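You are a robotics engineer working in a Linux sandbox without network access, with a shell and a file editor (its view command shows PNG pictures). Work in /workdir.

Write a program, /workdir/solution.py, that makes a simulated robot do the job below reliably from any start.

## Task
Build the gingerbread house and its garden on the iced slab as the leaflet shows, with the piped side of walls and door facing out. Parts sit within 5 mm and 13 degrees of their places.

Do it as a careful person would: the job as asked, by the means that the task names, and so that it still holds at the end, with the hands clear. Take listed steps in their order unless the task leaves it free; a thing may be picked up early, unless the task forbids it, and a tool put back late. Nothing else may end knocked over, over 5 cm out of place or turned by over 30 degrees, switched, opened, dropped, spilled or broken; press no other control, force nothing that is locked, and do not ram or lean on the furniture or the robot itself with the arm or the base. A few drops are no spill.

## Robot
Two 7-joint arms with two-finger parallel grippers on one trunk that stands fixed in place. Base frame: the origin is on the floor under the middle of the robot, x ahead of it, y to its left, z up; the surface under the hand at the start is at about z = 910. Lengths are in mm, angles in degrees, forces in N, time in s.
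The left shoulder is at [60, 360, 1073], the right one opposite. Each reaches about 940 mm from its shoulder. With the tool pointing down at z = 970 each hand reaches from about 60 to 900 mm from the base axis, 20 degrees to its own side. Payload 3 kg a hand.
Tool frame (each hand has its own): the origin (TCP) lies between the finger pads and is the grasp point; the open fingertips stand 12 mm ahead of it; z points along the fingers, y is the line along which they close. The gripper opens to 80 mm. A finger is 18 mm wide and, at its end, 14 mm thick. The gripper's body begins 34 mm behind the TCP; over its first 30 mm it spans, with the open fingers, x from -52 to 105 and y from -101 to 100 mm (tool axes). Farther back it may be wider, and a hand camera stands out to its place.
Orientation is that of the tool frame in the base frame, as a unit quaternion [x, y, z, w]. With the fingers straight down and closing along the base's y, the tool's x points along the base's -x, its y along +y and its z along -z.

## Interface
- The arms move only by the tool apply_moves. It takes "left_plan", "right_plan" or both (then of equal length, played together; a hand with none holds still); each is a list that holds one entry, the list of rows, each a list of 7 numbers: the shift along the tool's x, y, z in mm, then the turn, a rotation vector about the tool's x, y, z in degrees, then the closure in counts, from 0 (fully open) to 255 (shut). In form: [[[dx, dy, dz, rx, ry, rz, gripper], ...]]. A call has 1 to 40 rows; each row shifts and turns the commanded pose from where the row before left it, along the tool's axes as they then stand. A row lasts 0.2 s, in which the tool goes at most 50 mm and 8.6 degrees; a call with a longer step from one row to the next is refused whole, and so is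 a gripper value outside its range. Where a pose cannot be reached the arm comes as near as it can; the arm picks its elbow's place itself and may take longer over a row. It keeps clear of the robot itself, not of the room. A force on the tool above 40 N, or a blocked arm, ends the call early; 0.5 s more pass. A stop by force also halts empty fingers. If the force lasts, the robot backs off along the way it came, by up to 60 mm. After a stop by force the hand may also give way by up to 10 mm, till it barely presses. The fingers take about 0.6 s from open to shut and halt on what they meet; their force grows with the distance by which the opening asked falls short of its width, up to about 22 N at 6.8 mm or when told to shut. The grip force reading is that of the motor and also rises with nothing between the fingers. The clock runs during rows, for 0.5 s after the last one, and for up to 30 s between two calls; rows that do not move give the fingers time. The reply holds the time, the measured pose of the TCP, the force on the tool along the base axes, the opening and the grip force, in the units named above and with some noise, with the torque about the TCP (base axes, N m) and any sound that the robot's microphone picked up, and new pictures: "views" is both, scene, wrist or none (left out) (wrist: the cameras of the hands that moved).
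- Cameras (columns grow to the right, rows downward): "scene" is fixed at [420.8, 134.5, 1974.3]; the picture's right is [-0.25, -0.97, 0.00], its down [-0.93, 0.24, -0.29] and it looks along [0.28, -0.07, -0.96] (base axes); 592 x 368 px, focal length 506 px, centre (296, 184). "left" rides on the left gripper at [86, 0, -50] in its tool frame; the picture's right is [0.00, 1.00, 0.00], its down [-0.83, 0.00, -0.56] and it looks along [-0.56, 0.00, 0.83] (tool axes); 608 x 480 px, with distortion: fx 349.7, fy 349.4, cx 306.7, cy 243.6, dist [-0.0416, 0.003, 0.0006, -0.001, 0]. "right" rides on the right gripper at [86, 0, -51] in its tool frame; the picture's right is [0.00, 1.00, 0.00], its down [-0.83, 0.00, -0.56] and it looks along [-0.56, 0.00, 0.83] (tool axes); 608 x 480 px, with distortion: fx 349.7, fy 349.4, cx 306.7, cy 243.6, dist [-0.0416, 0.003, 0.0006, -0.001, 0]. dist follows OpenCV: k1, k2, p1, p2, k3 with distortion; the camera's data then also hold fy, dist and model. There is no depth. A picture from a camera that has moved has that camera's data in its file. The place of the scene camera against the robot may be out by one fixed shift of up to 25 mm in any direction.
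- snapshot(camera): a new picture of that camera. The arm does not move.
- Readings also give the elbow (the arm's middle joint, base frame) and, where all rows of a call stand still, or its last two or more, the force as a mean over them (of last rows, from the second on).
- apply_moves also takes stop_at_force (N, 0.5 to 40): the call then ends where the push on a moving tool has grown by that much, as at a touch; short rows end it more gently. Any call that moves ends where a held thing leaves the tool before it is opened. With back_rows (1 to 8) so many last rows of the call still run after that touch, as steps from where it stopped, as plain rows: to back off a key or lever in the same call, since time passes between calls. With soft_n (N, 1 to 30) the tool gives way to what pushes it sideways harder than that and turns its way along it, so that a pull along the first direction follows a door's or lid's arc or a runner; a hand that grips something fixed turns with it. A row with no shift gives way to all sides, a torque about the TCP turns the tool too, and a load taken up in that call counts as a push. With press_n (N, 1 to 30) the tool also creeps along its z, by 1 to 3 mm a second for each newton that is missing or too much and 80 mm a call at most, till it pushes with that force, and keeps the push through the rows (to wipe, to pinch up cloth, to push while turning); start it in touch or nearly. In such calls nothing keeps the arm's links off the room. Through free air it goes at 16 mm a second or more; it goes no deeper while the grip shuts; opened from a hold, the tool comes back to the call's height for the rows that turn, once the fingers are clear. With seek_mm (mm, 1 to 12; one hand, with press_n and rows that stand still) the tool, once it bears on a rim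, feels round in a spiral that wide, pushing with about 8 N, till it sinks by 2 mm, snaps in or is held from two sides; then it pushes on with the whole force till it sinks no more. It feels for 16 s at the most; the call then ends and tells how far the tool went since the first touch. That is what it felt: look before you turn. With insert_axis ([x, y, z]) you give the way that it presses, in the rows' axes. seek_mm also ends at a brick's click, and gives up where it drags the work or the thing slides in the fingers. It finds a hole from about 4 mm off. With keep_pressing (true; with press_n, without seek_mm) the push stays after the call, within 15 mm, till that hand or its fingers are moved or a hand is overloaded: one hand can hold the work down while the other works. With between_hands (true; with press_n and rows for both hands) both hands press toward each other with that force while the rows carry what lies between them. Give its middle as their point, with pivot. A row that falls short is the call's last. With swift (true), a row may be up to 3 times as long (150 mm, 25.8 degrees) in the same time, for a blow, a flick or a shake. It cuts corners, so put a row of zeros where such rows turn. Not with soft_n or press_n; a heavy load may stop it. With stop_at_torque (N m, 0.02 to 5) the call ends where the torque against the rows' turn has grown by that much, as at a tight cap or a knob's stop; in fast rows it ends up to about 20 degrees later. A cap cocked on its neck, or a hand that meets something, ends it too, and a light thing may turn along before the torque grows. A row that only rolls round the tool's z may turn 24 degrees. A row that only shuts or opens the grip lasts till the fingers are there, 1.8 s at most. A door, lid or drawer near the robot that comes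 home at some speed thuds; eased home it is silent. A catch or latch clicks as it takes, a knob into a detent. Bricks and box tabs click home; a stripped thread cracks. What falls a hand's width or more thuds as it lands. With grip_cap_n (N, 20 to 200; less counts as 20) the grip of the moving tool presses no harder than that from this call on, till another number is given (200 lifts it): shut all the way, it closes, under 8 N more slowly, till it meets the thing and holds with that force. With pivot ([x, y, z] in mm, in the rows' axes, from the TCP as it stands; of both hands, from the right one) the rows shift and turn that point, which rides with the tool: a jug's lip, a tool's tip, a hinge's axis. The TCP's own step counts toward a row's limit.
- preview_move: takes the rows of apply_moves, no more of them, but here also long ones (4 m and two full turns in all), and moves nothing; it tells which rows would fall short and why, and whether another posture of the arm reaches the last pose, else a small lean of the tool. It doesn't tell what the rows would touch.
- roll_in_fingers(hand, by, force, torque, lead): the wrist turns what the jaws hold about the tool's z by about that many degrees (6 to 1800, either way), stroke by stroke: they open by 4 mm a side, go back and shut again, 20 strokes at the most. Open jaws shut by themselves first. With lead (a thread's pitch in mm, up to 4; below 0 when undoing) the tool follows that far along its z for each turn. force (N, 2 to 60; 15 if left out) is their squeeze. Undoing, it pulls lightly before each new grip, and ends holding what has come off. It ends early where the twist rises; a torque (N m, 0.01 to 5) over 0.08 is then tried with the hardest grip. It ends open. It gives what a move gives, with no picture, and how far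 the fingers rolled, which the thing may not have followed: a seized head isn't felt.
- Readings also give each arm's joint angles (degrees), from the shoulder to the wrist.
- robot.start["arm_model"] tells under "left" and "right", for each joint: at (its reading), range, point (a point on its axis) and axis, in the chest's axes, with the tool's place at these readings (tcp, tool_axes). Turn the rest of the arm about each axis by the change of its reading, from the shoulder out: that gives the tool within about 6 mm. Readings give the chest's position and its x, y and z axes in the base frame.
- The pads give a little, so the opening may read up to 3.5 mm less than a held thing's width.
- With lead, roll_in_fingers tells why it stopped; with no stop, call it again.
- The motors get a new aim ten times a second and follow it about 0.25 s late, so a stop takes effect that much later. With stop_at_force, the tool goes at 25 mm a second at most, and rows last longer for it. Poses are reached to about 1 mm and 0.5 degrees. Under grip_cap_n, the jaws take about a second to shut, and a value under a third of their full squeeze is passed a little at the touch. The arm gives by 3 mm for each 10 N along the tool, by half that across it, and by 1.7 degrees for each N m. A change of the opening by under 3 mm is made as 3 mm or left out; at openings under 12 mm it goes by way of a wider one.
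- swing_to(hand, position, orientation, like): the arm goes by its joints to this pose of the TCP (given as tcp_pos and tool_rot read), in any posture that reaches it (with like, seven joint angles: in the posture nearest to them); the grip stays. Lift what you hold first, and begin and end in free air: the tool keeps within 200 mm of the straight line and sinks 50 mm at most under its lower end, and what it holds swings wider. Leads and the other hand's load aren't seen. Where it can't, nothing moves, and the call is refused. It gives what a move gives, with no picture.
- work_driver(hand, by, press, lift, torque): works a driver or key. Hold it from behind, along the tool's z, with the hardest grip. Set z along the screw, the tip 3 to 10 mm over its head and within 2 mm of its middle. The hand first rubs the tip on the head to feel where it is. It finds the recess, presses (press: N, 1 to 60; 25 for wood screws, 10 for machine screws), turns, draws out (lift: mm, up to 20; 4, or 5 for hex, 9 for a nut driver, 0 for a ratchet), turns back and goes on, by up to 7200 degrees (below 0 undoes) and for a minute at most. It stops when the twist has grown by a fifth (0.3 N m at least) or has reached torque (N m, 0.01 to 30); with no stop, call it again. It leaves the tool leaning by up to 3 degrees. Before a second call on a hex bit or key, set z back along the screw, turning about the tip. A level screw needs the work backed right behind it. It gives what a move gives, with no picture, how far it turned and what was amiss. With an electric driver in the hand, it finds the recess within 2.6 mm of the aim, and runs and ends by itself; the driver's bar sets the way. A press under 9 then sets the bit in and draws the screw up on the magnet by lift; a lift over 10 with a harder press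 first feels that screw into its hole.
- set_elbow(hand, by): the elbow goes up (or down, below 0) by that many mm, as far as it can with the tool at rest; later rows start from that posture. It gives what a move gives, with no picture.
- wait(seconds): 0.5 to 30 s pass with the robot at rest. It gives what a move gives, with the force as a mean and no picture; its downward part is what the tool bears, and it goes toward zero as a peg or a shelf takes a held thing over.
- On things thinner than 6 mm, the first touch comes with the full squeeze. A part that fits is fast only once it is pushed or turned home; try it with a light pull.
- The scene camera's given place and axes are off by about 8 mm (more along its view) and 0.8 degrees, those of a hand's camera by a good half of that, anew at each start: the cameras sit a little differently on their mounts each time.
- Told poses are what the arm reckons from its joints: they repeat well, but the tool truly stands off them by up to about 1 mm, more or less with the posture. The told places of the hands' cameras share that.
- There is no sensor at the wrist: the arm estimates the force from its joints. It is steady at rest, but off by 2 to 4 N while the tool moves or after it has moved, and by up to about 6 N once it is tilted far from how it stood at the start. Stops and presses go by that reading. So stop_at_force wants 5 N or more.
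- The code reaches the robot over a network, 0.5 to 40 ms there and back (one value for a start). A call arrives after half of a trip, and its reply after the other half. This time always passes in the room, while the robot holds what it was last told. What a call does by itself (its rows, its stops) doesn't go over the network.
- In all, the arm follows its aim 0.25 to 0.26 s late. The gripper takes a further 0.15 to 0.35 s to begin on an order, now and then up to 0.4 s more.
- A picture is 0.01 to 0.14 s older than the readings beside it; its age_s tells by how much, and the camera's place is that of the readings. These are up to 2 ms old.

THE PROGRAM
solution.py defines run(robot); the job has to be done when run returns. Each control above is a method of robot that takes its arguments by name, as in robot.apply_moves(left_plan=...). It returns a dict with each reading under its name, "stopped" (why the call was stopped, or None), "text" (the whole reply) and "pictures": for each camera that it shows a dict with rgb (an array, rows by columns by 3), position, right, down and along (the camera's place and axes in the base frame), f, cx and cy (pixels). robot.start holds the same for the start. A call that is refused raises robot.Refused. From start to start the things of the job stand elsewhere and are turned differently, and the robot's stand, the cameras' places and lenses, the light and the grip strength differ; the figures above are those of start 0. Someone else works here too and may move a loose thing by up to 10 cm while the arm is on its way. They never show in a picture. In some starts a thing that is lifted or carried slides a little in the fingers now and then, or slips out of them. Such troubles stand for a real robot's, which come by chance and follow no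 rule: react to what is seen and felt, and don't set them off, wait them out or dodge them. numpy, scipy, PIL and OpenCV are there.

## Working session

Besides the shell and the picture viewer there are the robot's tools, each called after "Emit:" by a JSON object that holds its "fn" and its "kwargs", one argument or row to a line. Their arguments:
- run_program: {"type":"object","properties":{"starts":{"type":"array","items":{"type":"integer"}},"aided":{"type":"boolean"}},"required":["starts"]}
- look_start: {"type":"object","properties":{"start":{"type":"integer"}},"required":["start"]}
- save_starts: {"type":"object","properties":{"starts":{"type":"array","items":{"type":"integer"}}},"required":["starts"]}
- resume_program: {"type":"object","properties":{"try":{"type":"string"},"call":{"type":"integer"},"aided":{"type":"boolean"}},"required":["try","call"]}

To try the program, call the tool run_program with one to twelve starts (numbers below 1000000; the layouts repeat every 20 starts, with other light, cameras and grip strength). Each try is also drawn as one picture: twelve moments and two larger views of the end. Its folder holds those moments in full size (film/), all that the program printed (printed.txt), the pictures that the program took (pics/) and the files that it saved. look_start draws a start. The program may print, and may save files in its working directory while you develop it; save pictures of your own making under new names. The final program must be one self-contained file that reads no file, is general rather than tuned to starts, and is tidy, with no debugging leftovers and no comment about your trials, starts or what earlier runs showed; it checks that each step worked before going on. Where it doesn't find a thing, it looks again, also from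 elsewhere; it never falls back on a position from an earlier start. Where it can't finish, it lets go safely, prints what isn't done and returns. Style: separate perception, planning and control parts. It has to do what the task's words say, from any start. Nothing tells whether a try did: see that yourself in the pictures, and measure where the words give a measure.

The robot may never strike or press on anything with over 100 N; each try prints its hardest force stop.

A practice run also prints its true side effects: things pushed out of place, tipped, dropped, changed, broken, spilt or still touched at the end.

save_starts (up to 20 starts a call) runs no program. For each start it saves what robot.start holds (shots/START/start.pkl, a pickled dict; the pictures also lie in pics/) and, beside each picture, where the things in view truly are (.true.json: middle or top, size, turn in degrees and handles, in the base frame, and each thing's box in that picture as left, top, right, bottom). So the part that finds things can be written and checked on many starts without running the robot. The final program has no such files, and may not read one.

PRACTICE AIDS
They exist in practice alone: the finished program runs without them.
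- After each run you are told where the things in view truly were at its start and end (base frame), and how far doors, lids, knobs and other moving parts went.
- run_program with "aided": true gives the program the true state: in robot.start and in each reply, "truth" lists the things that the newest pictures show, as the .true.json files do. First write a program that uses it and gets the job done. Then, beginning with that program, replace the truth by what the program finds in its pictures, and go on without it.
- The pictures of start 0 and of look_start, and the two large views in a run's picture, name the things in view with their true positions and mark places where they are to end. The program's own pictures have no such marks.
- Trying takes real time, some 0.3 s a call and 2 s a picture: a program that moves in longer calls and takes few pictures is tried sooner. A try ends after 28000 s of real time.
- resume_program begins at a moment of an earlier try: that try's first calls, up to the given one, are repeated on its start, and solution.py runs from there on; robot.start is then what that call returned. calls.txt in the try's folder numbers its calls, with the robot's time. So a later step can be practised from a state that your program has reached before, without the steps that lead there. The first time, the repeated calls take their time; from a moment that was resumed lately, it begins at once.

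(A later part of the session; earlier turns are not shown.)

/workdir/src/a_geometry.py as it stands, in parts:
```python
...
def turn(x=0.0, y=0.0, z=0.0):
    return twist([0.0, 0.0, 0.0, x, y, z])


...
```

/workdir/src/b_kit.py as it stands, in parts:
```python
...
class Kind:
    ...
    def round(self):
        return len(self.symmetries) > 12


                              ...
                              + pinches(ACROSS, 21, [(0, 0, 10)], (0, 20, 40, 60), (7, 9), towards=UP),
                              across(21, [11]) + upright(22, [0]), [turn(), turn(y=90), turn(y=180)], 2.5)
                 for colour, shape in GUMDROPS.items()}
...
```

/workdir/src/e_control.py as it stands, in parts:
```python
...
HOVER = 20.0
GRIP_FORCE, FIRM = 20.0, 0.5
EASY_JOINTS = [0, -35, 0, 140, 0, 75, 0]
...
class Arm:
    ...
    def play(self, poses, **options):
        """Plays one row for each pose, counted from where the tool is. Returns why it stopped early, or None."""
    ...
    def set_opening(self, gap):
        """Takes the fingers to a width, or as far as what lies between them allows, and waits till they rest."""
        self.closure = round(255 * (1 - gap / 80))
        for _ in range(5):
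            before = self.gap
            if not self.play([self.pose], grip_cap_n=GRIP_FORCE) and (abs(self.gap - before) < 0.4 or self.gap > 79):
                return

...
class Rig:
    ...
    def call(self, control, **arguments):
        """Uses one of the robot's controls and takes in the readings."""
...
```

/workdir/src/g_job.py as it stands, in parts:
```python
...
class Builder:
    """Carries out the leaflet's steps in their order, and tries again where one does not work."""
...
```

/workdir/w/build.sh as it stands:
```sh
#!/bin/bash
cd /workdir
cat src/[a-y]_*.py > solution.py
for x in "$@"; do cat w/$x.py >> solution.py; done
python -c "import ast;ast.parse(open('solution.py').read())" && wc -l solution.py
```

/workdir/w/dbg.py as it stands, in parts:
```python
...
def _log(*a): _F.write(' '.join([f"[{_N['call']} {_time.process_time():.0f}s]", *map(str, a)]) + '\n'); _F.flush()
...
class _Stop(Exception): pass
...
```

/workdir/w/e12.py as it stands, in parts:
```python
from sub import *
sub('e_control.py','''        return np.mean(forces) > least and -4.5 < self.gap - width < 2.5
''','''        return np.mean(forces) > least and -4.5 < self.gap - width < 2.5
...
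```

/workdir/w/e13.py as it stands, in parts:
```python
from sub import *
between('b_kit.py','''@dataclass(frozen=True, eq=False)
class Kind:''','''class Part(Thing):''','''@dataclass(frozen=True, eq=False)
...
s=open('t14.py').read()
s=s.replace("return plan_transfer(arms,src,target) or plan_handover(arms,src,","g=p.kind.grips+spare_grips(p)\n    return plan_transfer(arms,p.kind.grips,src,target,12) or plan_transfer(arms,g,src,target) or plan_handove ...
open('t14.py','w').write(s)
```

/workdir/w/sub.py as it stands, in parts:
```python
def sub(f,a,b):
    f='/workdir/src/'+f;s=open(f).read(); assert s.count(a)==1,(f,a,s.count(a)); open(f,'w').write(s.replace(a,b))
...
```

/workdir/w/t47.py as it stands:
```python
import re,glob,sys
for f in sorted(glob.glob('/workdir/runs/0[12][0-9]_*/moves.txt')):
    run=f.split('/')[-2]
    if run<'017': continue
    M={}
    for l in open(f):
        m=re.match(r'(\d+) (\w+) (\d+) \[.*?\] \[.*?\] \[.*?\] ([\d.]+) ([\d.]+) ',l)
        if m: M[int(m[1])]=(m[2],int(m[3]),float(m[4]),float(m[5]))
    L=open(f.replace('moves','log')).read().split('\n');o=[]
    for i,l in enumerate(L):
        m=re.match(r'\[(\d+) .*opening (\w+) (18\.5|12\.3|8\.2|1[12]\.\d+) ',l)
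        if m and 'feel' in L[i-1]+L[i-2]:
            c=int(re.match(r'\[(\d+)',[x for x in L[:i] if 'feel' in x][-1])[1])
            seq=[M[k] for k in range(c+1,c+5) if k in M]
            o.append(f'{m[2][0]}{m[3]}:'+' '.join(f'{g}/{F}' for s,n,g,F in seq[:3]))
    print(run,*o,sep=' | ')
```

```bash
cd /workdir; grep " X " runs/025_start128/log.txt | sed 's/^\[[0-9]* [0-9]*s\] X //' | sed 's/\([0-9]*\.[0-9]\)\/\([0-9]*\)\.[0-9]/\1\/\2/g' | awk '{printf "%s\n",$0}' | awk 'NR<=100' | cut -c1-90
```

```text
cap rep 38.7/0@0.7 | 21.4/10@1.6 21.3/16@0.7 21.3/17@0.7
cap rep 39.3/0@0.7 | 21.4/16@1.7 21.4/16@0.7 21.4/16@0.8
cap rep 39.4/0@0.7 | 21.4/16@1.7 21.4/16@0.8 21.4/16@0.7
cap rep 39.4/0@0.8 | 21.3/16@1.7 21.4/16@0.7 21.4/16@0.7
cap rep 39.4/0@0.7 | 21.7/16@1.7 21.4/17@0.7 21.4/17@0.8
cap rep 39.5/0@0.7 | 21.4/16@2.0 21.4/16@0.7 21.4/16@0.7
cap rep 39.4/0@0.8 | 21.4/15@1.9 21.4/15@0.7 21.4/15@0.8
cap rep 39.4/0@0.7 | 21.4/16@1.8 21.4/16@0.7 21.4/16@0.7
cap rep 39.4/0@0.8 | 21.4/17@1.9 21.4/16@0.7 21.4/16@0.7
cap rep 39.4/0@0.7 | 21.4/16@1.7 21.4/16@0.8 21.4/16@0.7
cap rep 39.4/0@0.7 | 21.4/15@1.8 21.4/15@0.7 21.4/15@0.7
cap rep 39.4/0@0.8 | 21.4/16@1.9 21.4/16@0.7 21.4/16@0.8
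cap rep 39.4/0@0.7 | 21.4/16@1.7 21.4/16@0.8 21.4/16@0.7
cap rep 39.4/0@0.7 | 21.4/16@2.0 21.4/17@0.7 21.4/16@0.7
cap rep 39.4/0@0.8 | 21.4/16@1.7 21.4/16@0.7 21.4/16@0.8
cap rep 39.4/0@0.7 | 21.4/15@1.7 21.4/15@0.8 21.4/15@0.7
cap rep 39.4/0@0.7 | 21.4/15@1.6 21.4/16@0.7 21.4/16@0.7
cap rep 39.4/0@0.7 | 21.4/15@1.7 21.4/15@0.7 21.4/15@0.8
cap rep 39.5/0@0.7 | 21.4/15@1.9 21.4/14@0.8 21.4/15@0.7
cap rep 39.4/0@0.8 | 21.3/16@1.7 21.4/16@0.7 21.4/16@0.7
cap rep 39.4/0@0.7 | 21.4/17@1.7 21.4/16@0.7 21.4/16@0.8
cap rep 39.4/0@0.7 | 21.4/16@2.0 21.4/16@0.7 21.4/16@0.7
cap rep 39.4/0@0.7 | 21.4/16@1.8 21.4/16@0.7 21.4/16@0.7
cap rep 39.4/0@0.7 | 21.4/14@1.7 21.4/15@0.7 21.4/14@0.8
cap rep 39.4/0@0.7 | 21.4/17@1.9 21.4/16@0.8 21.4/16@0.7
cap rep 39.4/0@0.8 | 21.4/16@1.7 21.4/16@0.7 21.4/16@0.7
cap rep 39.4/0@0.7 | 21.4/16@1.7 21.4/17@0.8 21.4/17@0.7
cap rep 39.5/0@0.7 | 21.4/15@2.2 21.4/16@0.7 21.4/15@0.7
cap rep 39.4/0@0.8 | 21.4/16@2.1 21.4/16@0.7 21.4/16@0.7
cap rep 39.4/0@0.7 | 21.4/15@1.7 21.4/15@0.7 21.4/15@0.8
cap rep 39.4/0@0.7 | 21.4/16@1.8 21.4/17@0.7 21.4/16@0.7
cap rep 39.4/0@0.8 | 21.4/15@1.5 21.4/15@0.7 21.4/14@0.8
cap rep 39.4/0@0.7 | 21.4/16@2.1 21.4/16@0.8 21.4/16@0.7
cap rep 39.4/0@0.7 | 21.4/16@1.8 21.4/16@0.7 21.4/17@0.7
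cap rep 39.4/0@0.7 | 21.4/17@1.9 21.4/16@0.7 21.4/16@0.8
cap rep 39.4/0@0.7 | 21.4/16@1.7 21.4/16@0.8 21.4/16@0.7
cap rep 39.4/0@0.7 | 21.4/15@1.6 21.4/17@0.7 21.4/16@0.7
cap rep 39.4/0@0.8 | 21.4/17@1.7 21.4/17@0.7 21.4/16@0.8
cap rep 39.4/0@0.7 | 21.4/16@1.7 21.4/16@0.8 21.4/16@0.7
cap rep 39.4/0@0.7 | 21.8/21@1.6 21.4/17@0.7 21.4/17@0.7
cap rep 39.4/0@0.7 | 21.4/16@1.7 21.4/16@0.7 21.4/16@0.8
cap rep 39.4/0@0.7 | 21.4/15@1.5 21.4/15@0.8 21.4/15@0.7
cap rep 39.4/0@0.7 | 21.4/16@2.0 21.4/16@0.7 21.4/16@0.7
cap rep 39.4/0@0.7 | 21.4/16@1.7 21.4/16@0.7 21.4/16@0.8
cap rep 39.4/0@0.7 | 21.4/16@2.0 21.4/16@0.7 21.4/16@0.7
cap rep 39.4/0@0.8 | 21.4/17@1.7 21.4/16@0.7 21.4/16@0.7
cap rep 39.4/0@0.7 | 21.4/17@1.7 21.4/17@0.8 21.4/17@0.7
cap rep 39.5/0@0.7 | 21.4/16@2.0 21.4/16@0.7 21.4/16@0.7
cap rep 39.4/0@0.8 | 21.4/17@1.5 21.4/17@0.7 21.4/17@0.7
cap rep 39.5/0@0.7 | 21.4/17@1.9 21.4/17@0.8 21.4/17@0.7
nocap rep 39.5/0@0.7 | 21.4/13@1.4 21.4/13@0.7 21.4/14@0.7
nocap rep 39.5/0@0.8 | 21.4/16@1.1 21.4/15@0.7 21.4/16@0.8
nocap rep 39.4/0@0.7 | 21.4/16@1.1 21.4/16@0.8 21.4/16@0.7
nocap rep 39.4/0@0.7 | 21.3/16@1.2 21.3/16@0.7 21.3/16@0.7
nocap rep 39.3/0@0.7 | 21.4/13@1.1 21.4/13@0.7 21.4/13@0.8
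nocap rep 39.4/0@0.7 | 21.4/16@1.4 21.4/17@0.7 21.4/16@0.7
nocap rep 39.4/0@0.7 | 21.4/16@1.2 21.4/15@0.7 21.4/15@0.7
nocap rep 39.4/0@0.7 | 21.4/16@1.1 21.4/16@0.7 21.4/16@0.8
nocap rep 39.4/0@0.7 | 21.4/15@1.3 21.4/16@0.8 21.4/16@0.7
nocap rep 39.4/0@0.8 | 21.4/16@1.1 21.4/17@0.7 21.4/17@0.7
nocap rep 39.4/0@0.7 | 21.4/16@1.1 21.4/16@0.7 21.4/16@0.8
nocap rep 39.4/0@0.7 | 21.6/16@1.0 21.4/17@0.7 21.4/16@0.7
nocap rep 39.5/0@0.8 | 21.4/16@0.9 21.4/17@0.7 21.4/16@0.7
nocap rep 39.4/0@0.7 | 21.4/15@1.1 21.4/15@0.7 21.4/15@0.8
nocap rep 39.5/0@0.7 | 21.4/16@1.4 21.4/16@0.7 21.4/17@0.7
nocap rep 39.4/0@0.8 | 21.4/16@0.9 21.4/16@0.7 21.4/17@0.7
nocap rep 39.4/0@0.7 | 21.4/13@1.7 21.4/13@1.3 21.4/13@1.2
nocap rep 39.4/0@0.7 | 21.4/16@1.4 21.4/16@0.7 21.4/16@0.7
nocap rep 39.4/0@0.7 | 21.4/16@1.1 21.4/16@0.7 21.4/16@0.7
nocap rep 39.4/0@0.7 | 21.4/15@1.1 21.4/15@0.8 21.4/15@0.7
nocap rep 39.4/0@0.7 | 21.4/16@1.0 21.4/16@0.7 21.4/17@0.7
nocap rep 39.4/0@0.8 | 21.4/16@1.1 21.4/17@0.7 21.4/16@0.8
nocap rep 39.4/0@0.7 | 21.4/15@1.1 21.4/14@0.8 21.4/15@0.7
nocap rep 39.4/0@0.7 | 21.4/16@1.2 21.4/16@0.7 21.4/16@0.7
nocap rep 39.4/0@0.7 | 21.4/17@1.1 21.4/16@0.7 21.4/16@0.8
nocap rep 39.4/0@0.7 | 21.3/17@1.1 21.3/17@0.8 21.3/16@0.7
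nocap rep 39.3/0@0.8 | 21.4/16@1.1 21.4/16@0.7 21.4/15@0.7
nocap rep 39.4/0@0.7 | 21.3/16@1.1 21.3/16@0.7 21.3/16@0.8
nocap rep 39.3/0@0.7 | 21.3/16@1.2 21.4/16@0.7 21.4/16@0.7
nocap rep 39.4/0@0.8 | 21.4/16@1.1 21.4/16@0.7 21.4/15@0.7
nocap rep 39.4/0@0.7 | 21.4/17@1.1 21.4/16@0.8 21.4/16@0.7
nocap rep 39.4/0@0.7 | 21.4/16@1.2 21.4/16@0.7 21.4/16@0.7
nocap rep 39.4/0@0.8 | 21.4/16@1.1 21.4/16@0.7 21.4/16@0.7
nocap rep 39.4/0@0.7 | 21.3/16@1.1 21.3/17@0.8 21.3/16@0.7
nocap rep 39.3/0@0.7 | 21.4/16@1.2 21.4/16@0.7 21.4/17@0.7
nocap rep 39.4/0@0.8 | 21.4/16@0.9 21.3/17@0.7 21.3/17@0.8
nocap rep 39.3/0@0.7 | 21.4/15@1.1 21.4/15@0.8 21.4/15@0.7
nocap rep 39.4/0@0.7 | 21.4/16@1.0 21.4/16@0.7 21.4/16@0.7
nocap rep 39.4/0@0.8 | 21.3/17@0.9 21.3/17@0.7 21.3/16@0.8
nocap rep 39.3/0@0.7 | 21.3/17@0.9 21.3/17@0.8 21.3/16@0.7
nocap rep 39.3/0@0.7 | 21.4/15@1.2 21.4/15@0.7 21.4/15@0.7
nocap rep 39.4/0@0.8 | 21.4/16@1.1 21.4/16@0.7 21.4/16@0.8
nocap rep 39.4/0@0.7 | 21.4/15@1.1 21.4/15@0.8 21.4/15@0.7
nocap rep 39.4/0@0.7 | 21.4/16@1.2 21.4/16@0.7 21.4/17@0.7
nocap rep 39.3/0@0.7 | 21.4/16@1.3 21.4/15@0.7 21.4/16@0.8
nocap rep 39.4/0@0.7 | 21.4/16@1.0 21.4/17@0.7 21.4/17@0.7
nocap rep 39.4/0@0.7 | 21.4/16@1.2 21.4/16@0.7 21.4/16@0.7
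nocap rep 39.4/0@0.7 | 21.4/16@1.1 21.4/16@0.7 21.4/16@0.8
nocap rep 39.4/0@0.7 | 21.4/16@1.1 21.4/16@0.8 21.4/16@0.7
nocap rep 39.4/0@0.8 | 21.4/15@0.9 21.4/15@0.7 21.4/15@0.7
```

```bash
cd /workdir; grep " X " runs/025_start128/log.txt | sed 's/^\[[0-9]* [0-9]*s\] X //' | sed 's/\([0-9]*\.[0-9]\)\/\([0-9]*\)\.[0-9]/\1\/\2/g' | awk 'NR>100' | cut -d'|' -f2 | paste - - | cut -c1-120
```

```text
 21.4/16@1.7 21.4/16 21.4/17	 21.4/16@2.0 21.4/15 21.4/16
 21.4/17@1.7 21.4/16 21.4/16	 21.4/16@1.7 21.4/16 21.4/16
 21.4/16@1.6 21.4/17 21.4/16	 21.4/16@1.9 21.4/16 21.4/16
 21.4/16@1.7 21.4/16 21.4/17	 21.4/16@2.0 21.4/16 21.4/16
 21.4/16@2.1 21.4/16 21.4/16	 21.4/15@1.7 21.4/15 21.4/15
 21.4/15@2.0 21.4/15 21.4/15	 21.4/17@1.7 21.4/17 21.4/16
 21.4/17@1.5 21.4/16 21.4/16	 21.4/16@2.0 21.4/16 21.4/16
 21.4/16@1.7 21.4/17 21.4/16	 21.4/16@2.0 21.4/16 21.4/16
 21.4/16@2.0 21.4/16 21.4/16	 21.4/16@1.7 21.4/17 21.4/16
 21.4/16@1.6 21.4/16 21.4/16	 21.4/15@1.9 21.4/14 21.4/14
 21.4/16@1.7 21.4/16 21.4/17	 21.4/16@1.6 21.4/16 21.4/16
 21.3/17@1.7 21.4/16 21.4/16	 21.4/16@1.7 21.4/16 21.4/16
 21.4/17@2.0 21.4/16 21.4/17	 21.4/15@1.9 21.4/16 21.4/16
 21.4/13@2.1 21.4/13 21.4/14	 21.4/16@2.0 21.4/16 21.4/16
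 21.4/14@1.5 21.4/15 21.4/15	 21.4/14@1.9 21.4/16 21.4/15
 21.4/16@2.0 21.4/16 21.4/16	 21.4/16@1.7 21.4/16 21.4/16
 21.3/17@1.7 21.3/16 21.3/16	 21.4/15@1.6 21.4/15 21.4/15
 21.4/16@1.7 21.4/16 21.4/16	 21.4/16@1.6 21.4/16 21.4/16
 21.4/16@1.7 21.4/16 21.4/16	 21.4/16@1.7 21.4/16 21.4/16
 21.4/17@1.8 21.4/16 21.4/16	 21.4/16@1.7 21.4/16 21.4/16
 21.4/16@1.7 21.4/16 21.4/16	 21.4/16@1.7 21.4/16 21.4/16
 21.4/16@1.7 21.4/16 21.4/17	 21.4/16@2.0 21.4/16 21.4/16
 21.4/16@1.7 21.4/16 21.4/16	 21.4/16@1.8 21.4/16 21.4/16
 21.4/16@1.8 21.4/16 21.4/16	 21.4/16@1.7 21.4/16 21.4/16
 21.4/16@1.8 21.4/16 21.4/16	 21.4/16@1.5 21.4/16 21.4/16
 21.4/15@1.3 21.4/14 21.4/15	 21.4/16@1.4 21.4/16 21.4/16
 21.3/16@1.1 21.4/16 21.4/16	 21.4/16@1.2 21.4/17 21.4/17
 21.3/17@1.1 21.3/16 21.3/16	 21.4/13@1.6 21.4/13 21.4/12
 21.4/16@1.4 21.4/16 21.4/16	 21.4/16@1.1 21.4/16 21.4/16
 21.4/17@1.2 21.4/16 21.4/16	 21.4/16@1.1 21.4/16 21.4/16
 21.4/16@1.1 21.4/16 21.4/17	 21.4/17@1.1 21.4/17 21.4/16
 21.4/15@1.3 21.4/16 21.4/15	 21.3/16@1.2 21.4/16 21.4/16
 21.3/16@1.1 21.4/16 21.4/16	 21.4/13@1.1 21.4/13 21.4/12
 21.4/17@1.3 21.4/16 21.4/16	 21.4/16@1.1 21.4/16 21.4/16
 21.3/16@1.2 21.3/16 21.3/16	 21.4/16@1.3 21.4/16 21.4/16
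 21.4/17@1.1 21.4/16 21.4/16	 21.4/16@0.9 21.4/15 21.4/15
 21.3/17@1.1 21.3/16 21.3/16	 21.3/16@0.9 21.3/16 21.3/16
 21.4/17@1.2 21.4/17 21.4/17	 21.4/15@1.1 21.4/15 21.4/15
 21.4/16@1.1 21.4/16 21.4/16	 21.4/16@1.1 21.4/17 21.4/17
 21.3/16@1.3 21.3/16 21.3/16	 21.3/16@1.2 21.3/16 21.3/16
 21.4/17@1.1 21.4/16 21.4/17	 21.3/16@1.1 21.3/16 21.3/16
 21.4/16@1.2 21.4/16 21.4/17	 21.3/16@1.1 21.3/16 21.3/17
 21.4/16@1.1 21.4/17 21.4/16	 21.4/16@1.2 21.3/16 21.3/16
 21.3/16@1.1 21.3/16 21.3/16	 21.4/16@1.1 21.4/15 21.4/16
 21.4/12@1.8 21.4/13 21.4/13	 21.4/16@1.1 21.4/16 21.4/16
 21.4/16@1.3 21.4/16 21.4/16	 21.4/16@1.3 21.4/16 21.4/16
 21.4/17@1.1 21.4/17 21.4/16	 21.6/17@1.3 21.6/17 21.4/17
 21.4/16@1.3 21.4/16 21.4/15	 21.4/16@1.1 21.4/16 21.4/16
 21.4/16@1.3 21.4/16 21.4/16	 21.4/12@0.9 21.4/13 21.4/13
 21.4/16@1.1 21.4/16 21.4/16	 21.3/16@1.2 21.4/17 21.4/16
```

```bash
cd /workdir; sed -n 720,735p runs/024_start128/calls.txt | cut -c1-200; grep -E "^72[3-9] |^73[0-3] " runs/024_start128/moves.txt | cut -c1-220; python w/t47.py
```

```text
720 1113.4 s apply_moves
721 1113.4 s snapshot
722 1116.4 s apply_moves
723 1117.2 s apply_moves
724 1118.7 s apply_moves
725 1120.8 s apply_moves
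726 1122.5 s apply_moves
727 1123.1 s apply_moves
728 1124.3 s apply_moves
729 1125.0 s apply_moves
730 1125.8 s apply_moves
731 1126.5 s apply_moves
732 1127.2 s apply_moves
733 1128.0 s apply_moves
734 1128.9 s apply_moves
735 1129.6 s apply_moves
723 right 1 [-0.09  0.04  0.02  0.    0.   -0.  ] [ 735.  -426.6  992.7] [1.3 1.4 1.4] 39.4 0.1 [ -13   33    8   82   -1   75 -159] 
724 right 5 [ 0.04  0.12  0.33  0.02  0.23 -0.22] [ 731.2 -425.2  967. ] [-0.7  0.   0.3] 39.4 0.0 [ -13   33    8   85    0   71 -158] 
725 right 8 [ 0.61  0.2   0.05  0.02  0.23 -0.22] [ 726.5 -422.5  932.7] [-1.4 -1.3  0.8] 39.4 0.1 [ -13   35    8   88    0   66 -157] 
726 right 1 [ 0.06  0.09  0.09  0.03 -0.    0.36] [ 726.5 -422.6  932.6] [-1.3 -1.2  0.5] 18.9 16.2 [ -13   35    8   88    0   66 -157] 
727 right 1 [ 0.13  0.04 -0.02 -0.   -0.    0.  ] [ 726.6 -422.7  932.6] [-1.4 -1.2  0.4] 16.5 40.0 [ -13   35    8   88    0   66 -157] stopped in row 1 (right hand):
728 right 1 [-0.02 -0.   -0.1  -0.   -0.    0.  ] [ 726.6 -422.7  932.7] [-1.3 -1.2  0.5] 18.9 0.0 [ -13   35    8   88    0   66 -157] 
729 right 1 [ 0.02  0.    0.1  -0.   -0.    0.  ] [ 726.6 -422.7  932.6] [-1.4 -1.2  0.5] 18.9 0.4 [ -13   35    8   88    0   66 -157] 
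730 right 1 [-0. -0.  0. -0. -0.  0.] [ 726.6 -422.7  932.6] [-1.3 -1.2  0.5] 18.9 0.4 [ -13   35    8   88    0   66 -157] 
731 right 1 [-0. -0.  0. -0. -0.  0.] [ 726.6 -422.7  932.6] [-1.3 -1.2  0.5] 18.9 0.8 [ -13   35    8   88    0   66 -157] 
732 right 1 [-0. -0.  0. -0. -0.  0.] [ 726.6 -422.7  932.6] [-1.3 -1.3  0.6] 18.9 0.1 [ -13   35    8   88    0   66 -157] 
733 right 1 [-0. -0.  0. -0. -0.  0.] [ 726.6 -422.7  932.6] [-1.3 -1.2  0.5] 18.9 0.1 [ -13   35    8   88    0   66 -157] 
017_start107 | r12.3:12.2/1.5 12.2/1.1 12.2/1.4 | r18.5:19.4/6.7 19.4/7.6 19.4/7.6 | r18.5:19.8/6.3 19.8/6.2 19.8/6.7 | r18.5:19.6/6.5 19.6/6.6 19.6/6.8 | r8.2:9.5/6.2 9.5/6.2 9.5/6.3 | r8.2:9.3/6.3 9.3/6.1 9.3/6.4
017_start111 | r12.3:11.6/4.8 11.2/4.2 11.2/4.0 | l18.5:20.4/6.9 20.4/6.4 20.4/6.2
018_start107
019_start102 | r12.3:11.9/0.1 11.9/0.0 11.9/0.1 | r11.3:11.6/0.0 11.6/0.0 11.6/0.1 | r11.3:11.3/0.0 11.3/0.1 11.3/0.0 | r18.5:20.0/7.8 20.0/7.5 20.0/8.0 | r18.5:20.0/6.9 20.0/7.2 20.0/6.6 | r18.5:20.2/9.7 20.2/7.7 20.2/8.2 | r11.3:10.8/0.1 10.8/0.0 10.8/0.0 | r11.3:11.6/0.0 11.6/0.1 11.6/0.1 | r11.3:11.3/0.8 11.3/0.4 11.3/0.1
019_start113 | l18.5:20.0/8.8 20.0/8.1 20.0/8.7 | r12.3:12.8/1.7 12.8/1.8 12.8/0.9 | l18.5:19.8/6.5 19.8/5.8 19.8/6.1 | r18.5:19.5/6.0 19.5/5.7 19.5/5.4 | r18.5:19.5/4.1 19.5/4.6 19.5/4.2 | r8.2:9.8/4.1 9.5/4.1 9.5/4.3 | r8.2:9.5/14.6 9.5/14.5 9.5/14.1
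023_start122 | r12.3:12.2/0.0 12.5/1.0 12.5/0.9 | r18.5:20.3/7.3 20.3/7.7 20.3/7.5 | r18.5:20.3/7.3 20.3/7.3 20.3/7.5 | r12.3:12.2/0.9 12.2/1.1 12.2/1.2 | r18.5:19.8/4.4 19.8/4.9 19.8/4.7 | r18.5:19.5/6.0 19.5/6.2 19.5/6.3 | r18.5:20.0/4.5 20.0/4.6 20.0/4.5 | r8.2:9.6/5.1 9.6/5.0 9.6/4.9 | r8.2:9.4/15.6 9.4/15.0 9.4/15.4
023_start131 | r12.3:12.3/1.1 12.2/1.2 12.2/1.2 | r18.5:19.9/7.8 19.9/8.4 19.9/8.4 | r18.5:20.2/8.3 20.2/8.6 20.2/8.2 | l12.3:12.1/1.6 12.1/1.1 12.1/0.8 | r18.5:18.6/1.6 18.8/2.2 18.8/2.0 | r18.5:19.6/6.8 19.6/6.7 19.6/6.7 | r18.5:19.5/6.4 19.5/7.2 19.5/7.0 | l8.2:9.5/7.9 9.5/8.3 9.5/7.9 | r8.2:9.3/7.1 9.3/6.7 9.3/7.3
023_start139 | r18.5:19.9/6.2 19.9/7.1 19.9/6.1 | r18.5:20.3/5.8 20.3/5.7 20.3/5.8 | r12.3:12.2/1.3 12.2/0.8 12.2/0.7 | r18.5:19.9/4.4 19.9/4.3 19.9/4.6 | r18.5:19.9/4.9 19.9/4.8 19.9/4.3 | r18.5:19.6/5.4 19.6/5.0 19.6/5.0 | r8.2:9.8/5.5 9.8/5.7 9.8/5.3 | r8.2:9.4/4.6 9.4/4.6 9.4/4.3
024_start121 | r12.3:13.8/0.0 13.8/0.2 13.8/0.1 | r12.3:12.3/1.1 12.3/1.3 12.3/0.9 | r18.5:19.8/2.6 19.8/2.5 19.8/2.8 | r18.5:19.8/3.6 19.8/3.1 19.8/3.1 | r18.5:20.1/4.4 20.1/5.0 20.1/5.4 | r8.2:9.6/4.2 9.6/4.2 9.6/3.7 | r8.2:8.4/13.3 8.4/13.4 8.4/13.8 | r8.2:9.6/5.0 9.6/5.0 9.6/4.6
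024_start123
024_start126 | r12.3:11.2/4.6 11.2/4.0 11.2/4.3 | r18.5:19.6/6.1 19.6/5.7 19.6/6.0 | r12.3:12.4/1.4 12.4/1.1 12.4/1.5 | r18.5:19.2/5.8 18.0/3.2 19.6/3.5 | r18.5:19.6/5.3 19.6/5.1 19.6/5.6 | r18.5:19.6/3.2 19.6/3.2 19.6/2.8 | r8.2:11.6/0.0 9.2/14.6 9.2/15.2 | r8.2:9.2/14.5 9.2/14.8 9.2/14.5
024_start128 | r12.3:12.6/0.3 12.6/0.8 12.6/0.8 | l12.3:14.0/0.0 14.0/0.2 14.0/0.1 | r18.5:19.0/8.8 19.4/6.2 19.4/6.0 | r18.5:18.9/16.2 16.5/40.0 18.9/0.0 | r8.2:9.4/7.0 9.4/7.5 9.4/7.0 | r8.2:9.4/7.6 9.4/6.8 9.4/7.1
025_start128
```

```bash
cd /workdir; grep -E "^\[72[3-9] |^\[73[0-9] " runs/024_start128/log.txt | cut -c1-420; grep -h "stopped in row" runs/0[12]*/log.txt | sed 's/^\[[0-9]* [0-9]*s\] *//' | cut -c1-230 | sed 's/[0-9][0-9.]*/N/g' | sort | uniq -c | sort -rn | head -20
```

```text
[723 213s]   opening right 39 39.4 0.1
[725 213s]   feel right short 0.6 [-1.4 -1.3  0.8]
[727 213s]    TEXT ['stopped in row 1 (right hand): the held thing left the tool; the commanded pose is now the measured one']
[729 213s]   opening right 18.5 18.9 0.4
[733 213s]   holds right False (21, 0.5) 18.9 0.1
[735 213s]   opening right 24.5 25.0 0.1
[737 213s]   opening right 18.0 18.3 2.0
     47 TEXT ["stopped in row N (left hand): the force on the tool changed by as much as was asked; the commanded pose now lies on the row's line, as far along as the tool got"]
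     23 TEXT ['stopped in row N (right hand): the held thing left the tool; the commanded pose is now the measured one']
     10 TEXT ["stopped in row N (left hand): the force on the tool changed by as much as was asked; the commanded pose now lies on the row's line, as far along as th"]
      9 TEXT ["stopped in row N (right hand): the force on the tool changed by as much as was asked; the commanded pose now lies on the row's line, as far along as the tool got"]
      9 TEXT ["stopped in row N (right hand): the force on the tool changed by as much as was asked; the commanded pose now lies on the row's line, as far along as t"]
      4 TEXT ['stopped in row N (left hand): the held thing left the tool; the commanded pose is now the measured one']
      2 TEXT ["stopped in row N (left hand): the force on the tool changed by as much as was asked; the commanded pose now lies on the row's line, as far along as t"]
      2 PRINT Setback (lowering the plain gable): the left arm did not arrive (stopped in row N (left hand): the held thing left the tool; the commanded pose is now the measured one).
      1 TEXT ['stopped in row N (right hand): the force on the tool passed its limit at N N (the readings are from after the stop) (hand on the other arm); the comm']
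      1 TEXT ['stopped in row N (left hand): the force on the tool passed its limit at N N (the readings are from after the stop); the commanded pose is now the measured one']
      1 TEXT ['stopped in row N (left hand): the force on the tool passed its limit at N N (the readings are from after the stop); the commanded pose is now the mea']
      1 TEXT ['stopped in row N (left hand): the force on the tool passed its limit at N N (the readings are from after the stop) (hand on the other arm); the comm']
      1 TEXT ['right hand out of reach, approached as far as the arm can: row N (row N: the arm would meet the other arm; short by N mm and N degrees)', 'stopped in row N (left hand): the force on the tool passed its limit at N N (t
      1 TEXT ['heard: thud', 'stopped in row N (right hand): the held thing left the tool; the commanded pose is now the measured one']
      1 PRINT Setback (set in the white tree): the left arm did not arrive: stopped in row N (right hand): the force on the tool passed its limit at N N (the readings are from after the stop) (hand on the other arm); the commanded pose i
      1 PRINT Setback (set in the red gumdrop): the left arm did not arrive: stopped in row N (left hand): the force on the tool passed its limit at N N (the readings are from after the stop); the commanded pose is now the measured one.
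      1 PRINT Setback (set in the left roof panel): the right arm did not arrive: stopped in row N (left hand): the force on the tool passed its limit at N N (the readings are from after the stop) (hand on the other arm); the commanded p
      1 PRINT Setback (set in the left roof panel): the right arm did not arrive: stopped in row N (left hand): the force on the tool passed its limit at N N (the readings are from after the stop) (hand on the other arm); the commanded 
      1 PRINT Setback (lowering the right side wall): the right arm did not arrive (stopped in row N (right hand): the held thing left the tool; the commanded pose is now the measured one).
      1 PRINT Setback (lowering the right side wall): the left arm did not arrive: stopped in row N (left hand): the held thing left the tool; the commanded pose is now the measured one.
```

```bash
cd /workdir; cat > w/x2.py <<'E'
RESUME='024_start128/st0314.pkl'
def _x(s, part):
    arm=s.rig.right; R=arm.rig
    def order(g,rows=1,**k):
        arm.closure=round(255*(1-g/80)); t=R.robot.last['t']; st=arm.play([arm.pose]*rows,**k); return f"{arm.gap}/{arm.grip_force:.0f}"+('!' if st else '')
    def wait():
        R.call('wait',seconds=0.5); return f'{arm.gap}/{arm.grip_force:.0f}'
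    for a,b in((39,18.5),(31,12.3),(28,8.2)):
      for name,cap,rep in(('cap rep',20,1),('nocap rep',200,1)):
        for i in range(30):
            x=order(a,grip_cap_n=cap);x=order(a,grip_cap_n=cap)
            _log('X',name,b,x,'|',order(b,grip_cap_n=cap),*[order(b,grip_cap_n=cap) if rep else wait() for _ in range(2)])
    raise _Stop()
Builder.add=_x
E
w/build.sh dbg x2
```

```text
2362 solution.py
```

Emit:
{"fn": "resume_program", "kwargs": {
  "try": "024_start128",
  "call": 314,
  "aided": true
}}

```text
start 128: the program ran to its end; ended at 1356 s after 900 calls; force stops 0; side effects: none; picture: runs/026_start128/film.png
truly, at the start (base frame, mm): iced cake slab middle [707.0, 52.0, 919.0], turned -90.0 degrees; plain gable wall middle [812.0, 430.0, 968.0], turned -84.0 degrees; star gable wall middle [767.0, 426.0, 968.0], turned -84.0 degrees; gingerbread side wall middle [722.0, 422.0, 950.0], turned -84.0 degrees; gingerbread roof panel middle [783.0, -163.0, 944.0], turned -90.0 degrees; gingerbread fence middle [632.0, 413.0, 941.0], turned -84.0 degrees; peppermint stick middle [675.0, -158.0, 953.0], turned -90.0 degrees; gingerbread side wall middle [677.0, 417.0, 950.0], turned -84.0 degrees; gingerbread roof panel middle [783.0, -248.0, 944.0], turned -90.0 degrees; gingerbread fence middle [588.0, 409.0, 941.0], turned -84.0 degrees; peppermint stick middle [675.0, -208.0, 953.0], turned -90.0 degrees; wafer roll middle [727.0, -85.0, 933.0], turned -56.0 degrees; chocolate door middle [675.0, 281.0, 947.0], turned -84.0 degrees; gingerbread chimney middle [676.0, -338.0, 977.0], turned -90.0 degrees; green tree biscuit middle [825.0, 296.0, 956.0], turned -84.0 degrees; white tree biscuit middle [750.0, 289.0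, 961.0], turned -84.0 degrees
truly, at the end (base frame, mm): iced cake slab middle [682.0, 53.0, 919.0], turned -88.0 degrees; plain gable wall middle [770.0, 55.0, 966.0], turned -88.0 degrees; star gable wall middle [685.0, 53.0, 966.0], turned -88.0 degrees; gingerbread side wall middle [725.0, 100.0, 948.0], turned -178.0 degrees; gingerbread roof panel middle [783.0, -163.0, 944.0], turned -90.0 degrees; gingerbread fence middle [632.0, 413.0, 941.0], turned -84.0 degrees; peppermint stick middle [675.0, -158.0, 953.0], turned -90.0 degrees; gingerbread side wall middle [728.0, 8.0, 948.0], turned 2.0 degrees; gingerbread roof panel middle [783.0, -248.0, 944.0], turned -90.0 degrees; gingerbread fence middle [588.0, 409.0, 941.0], turned -84.0 degrees; peppermint stick middle [675.0, -208.0, 953.0], turned -90.0 degrees; wafer roll middle [591.0, -183.0, 928.0], turned -75.0 degrees; chocolate door middle [675.0, 281.0, 947.0], turned -84.0 degrees; green tree biscuit middle [825.0, 296.0, 956.0], turned -84.0 degrees; white tree biscuit middle [750.0, 289.0, 961.0], turned -84.0 degrees; red gumdrop middle [892.0, -238.0, 922.0], turned -175.0 degrees
0 prints; []
```

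```bash
cd /workdir; grep " X " runs/026_start128/log.txt | sed 's/^\[[0-9]* [0-9]*s\] X //' | awk '{k=$1" "$3; if(k!=p){printf "\n%s: ",k;p=k}; printf "%s %s %s | ",$6,$7,$8}' | sed 's/\/0 / /g'
```

```text
cap 18.5: 18.2 18.2 18.2 | 18.2 18.2 18.2 | 18.2 18.2 18.2 | 18.2 18.2 18.2 | 18.2 18.2 18.2 | 18.2 18.2 18.2 | 18.5 18.5 18.5 | 18.5 18.5 18.5 | 18.9 18.9 18.9 | 18.9 18.9 18.9 | 18.9 18.9 18.9 | 19.0 19.0 19.0 | 19.0 19.0 19.0 | 17.9 17.9 17.9 | 18.5 18.5 18.5 | 18.5 18.5 18.5 | 18.5 18.5 18.5 | 18.5 18.5 18.5 | 18.5 18.5 18.5 | 18.5 18.5 18.5 | 18.5 18.5 18.5 | 18.5 18.5 18.5 | 18.5 18.5 18.5 | 18.6 18.6 18.6 | 18.7 18.7 18.7 | 18.7 18.7 18.7 | 18.7 18.7 18.7 | 19.8 19.8 19.8 | 18.7 18.7 18.7 | 18.1 18.1 18.1 | 
nocap 18.5: 18.1 18.1 18.1 | 18.1 18.1 18.1 | 18.1 18.1 18.1 | 18.1 18.1 18.1 | 18.1 18.1 18.1 | 18.1 18.1 18.1 | 18.1 18.1 18.1 | 18.1 18.1 18.1 | 18.1 18.1 18.1 | 18.1 18.1 18.1 | 18.1 18.1 18.1 | 18.1 18.1 18.1 | 18.1 18.1 18.1 | 18.1 18.1 18.1 | 18.1 18.1 18.1 | 18.1 18.1 18.1 | 18.1 18.1 18.1 | 18.1 18.1 18.1 | 18.1 18.1 18.1 | 18.1 18.1 18.1 | 18.1 18.1 18.1 | 18.1 18.1 18.1 | 18.1 18.1 18.1 | 18.1 18.1 18.1 | 18.1 18.1 18.1 | 18.1 18.1 18.1 | 18.1 18.1 18.1 | 18.1 18.1 18.1 | 18.1 18.1 18.1 | 18.1 18.1 18.1 | 
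cap 12.3: 12.1 12.1 12.1 | 12.1 12.1 12.1 | 12.1 12.1 12.1 | 12.2 12.2 12.2 | 12.2 12.2 12.2 | 12.2 12.2 12.2 | 12.2 12.2 12.2 | 12.3 12.3 12.3 | 12.3 12.3 12.3 | 12.3 12.3 12.3 | 12.5 12.5 12.5 | 12.5 12.5 12.5 | 11.6 11.6 11.6 | 14.6 11.6 11.6 | 12.0 12.0 12.0 | 12.3 12.3 12.3 | 12.3 12.3 12.3 | 12.3 12.3 12.3 | 12.3 12.3 12.3 | 11.8 11.8 11.8 | 11.8 11.8 11.8 | 14.8 11.8 11.8 | 12.0 12.0 12.0 | 12.0 12.0 12.0 | 12.2 12.2 12.2 | 12.2 12.2 12.2 | 12.1 12.1 12.1 | 12.1 12.1 12.1 | 12.5 12.5 12.5 | 12.5 12.5 12.5 | 
nocap 12.3: 12.5 12.5 12.5 | 12.5 12.5 12.5 | 12.5 12.5 12.5 | 12.5 12.5 12.5 | 12.5 12.5 12.5 | 12.5 12.5 12.5 | 12.5 12.5 12.5 | 12.5 12.5 12.5 | 12.5 12.5 12.5 | 12.5 12.5 12.5 | 12.5 12.5 12.5 | 12.5 12.5 12.5 | 12.5 12.5 12.5 | 12.5 12.5 12.5 | 12.5 12.5 12.5 | 12.5 12.5 12.5 | 12.5 12.5 12.5 | 12.5 12.5 12.5 | 12.5 12.5 12.5 | 12.5 12.5 12.5 | 12.5 12.5 12.5 | 12.5 12.5 12.5 | 12.5 12.5 12.5 | 12.5 12.5 12.5 | 12.5 12.5 12.5 | 12.5 12.5 12.5 | 12.5 12.5 12.5 | 12.5 12.5 12.5 | 12.5 12.5 12.5 | 12.5 12.5 12.5 | 
cap 8.2: 11.6 10.7 9.2 | 8.5 8.5 8.5 | 10.4 8.8 8.8 | 7.5 7.5 7.5 | 7.5 7.5 7.5 | 8.8 8.8 8.8 | 7.5 7.5 7.5 | 9.0 9.0 9.0 | 8.1 8.1 8.1 | 8.1 8.1 8.1 | 7.9 7.9 7.9 | 8.1 8.1 8.1 | 7.9 7.9 7.9 | 7.7 7.7 7.7 | 7.4 7.4 7.4 | 8.8 8.8 8.8 | 7.7 7.7 7.7 | 7.4 7.4 7.4 | 7.7 7.7 7.7 | 10.7 9.4 9.4 | 8.7 8.7 8.7 | 8.2 8.2 8.2 | 8.8 8.8 8.8 | 8.5 8.5 8.5 | 8.7 8.7 8.7 | 7.5 7.5 7.5 | 10.7 8.6 8.6 | 10.7 7.7 7.7 | 7.4 7.4 7.4 | 10.7 13.7 9.2 | 
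nocap 8.2: 8.5 8.5 8.5 | 8.8 8.8 8.8 | 7.8 7.8 7.8 | 7.5 7.5 7.5 | 9.1 9.1 9.1 | 8.2 8.2 8.2 | 8.3 8.3 8.3 | 8.7 8.7 8.7 | 7.3 7.3 7.3 | 8.6 8.6 8.6 | 7.3 7.3 7.3 | 8.5 8.5 8.5 | 9.1 9.1 9.1 | 8.2 8.2 8.2 | 8.5 8.5 8.5 | 8.8 8.8 8.8 | 7.5 7.5 7.5 | 7.2 7.2 7.2 | 8.3 8.3 8.3 | 8.7 8.7 8.7 | 7.3 7.3 7.3 | 8.6 8.6 8.6 | 7.2 7.2 7.2 | 8.5 8.5 8.5 | 8.8 8.8 8.8 | 7.7 7.7 7.7 | 7.5 7.5 7.5 | 8.8 8.8 8.8 | 7.9 7.9 7.9 | 7.7 7.7 7.7 | 
```

```bash
cd /workdir; cat > w/e15.py <<'E'
from sub import *
sub('e_control.py','''        self.closure = round(255 * (1 - gap / 80))
        for _ in range(5):
            before = self.gap
            if not self.play([self.pose], grip_cap_n=GRIP_FORCE) and''','''        self.closure, cap = round(255 * (1 - gap / 80)), NO_CAP if gap else GRIP_FORCE
        for _ in range(5):
            before = self.gap
            if not self.play([self.pose], grip_cap_n=cap) and''')
sub('e_control.py','GRIP_FORCE, FIRM = 20.0, 0.5','GRIP_FORCE, NO_CAP, FIRM = 20.0, 200.0, 0.5')
sub('b_kit.py','turn(y=180)], 2.5)','turn(y=180)], 2.0)')
E
cd w && python e15.py; cd ..; W=170 w/lg.sh 024_start123 "draw the slab" "draw the rack" | head -60; grep -n "=====" runs/024_start123/log.txt | head -20
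```

```text
[49 55s] ===== draw the slab near
[52 56s] feel left short 0.9 [0.8 0.3 1.9]
[60 56s] PRINT Setback (draw the slab near): the fingertips find nothing to bear on.
[60 56s] ===== draw the slab near
[64 57s] feel left short 0.9 [-0.7 0.4 1.3]
[72 57s] PRINT Setback (draw the slab near): the fingertips find nothing to bear on.
[72 57s] ===== draw the slab near
[76 59s] feel left short 0.5 [-0.1 1. 0.7]
[84 59s] PRINT Setback (draw the slab near): the fingertips find nothing to bear on.
[84 59s] ===== draw the slab near
[88 60s] feel left short 0.6 [-0.5 0.4 1.5]
[96 60s] PRINT Setback (draw the slab near): the fingertips find nothing to bear on.
[96 60s] PRINT FAILED draw the slab near
[96 60s] ===== draw the rack near
1:[0 1s] ===== look round
8:[25 49s] ===== find the wafer roll
10:[31 51s] ===== find the red gumdrop
12:[37 53s] ===== find the green gumdrop
14:[43 54s] ===== find the yellow gumdrop
16:[49 55s] ===== ready the wafer roll
17:[49 55s] ===== ready the red gumdrop
18:[49 55s] ===== ready the green gumdrop
19:[49 55s] ===== ready the yellow gumdrop
20:[49 55s] ===== draw the slab near
23:[60 56s] ===== draw the slab near
26:[72 57s] ===== draw the slab near
29:[84 59s] ===== draw the slab near
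33:[96 60s] ===== draw the rack near
34:[96 60s] ===== set in the plain gable
55:[135 66s] ===== set in the plain gable
84:[205 79s] ===== set in the star gable
103:[250 83s] ===== set in the left side wall
125:[301 87s] ===== set in the right side wall
```

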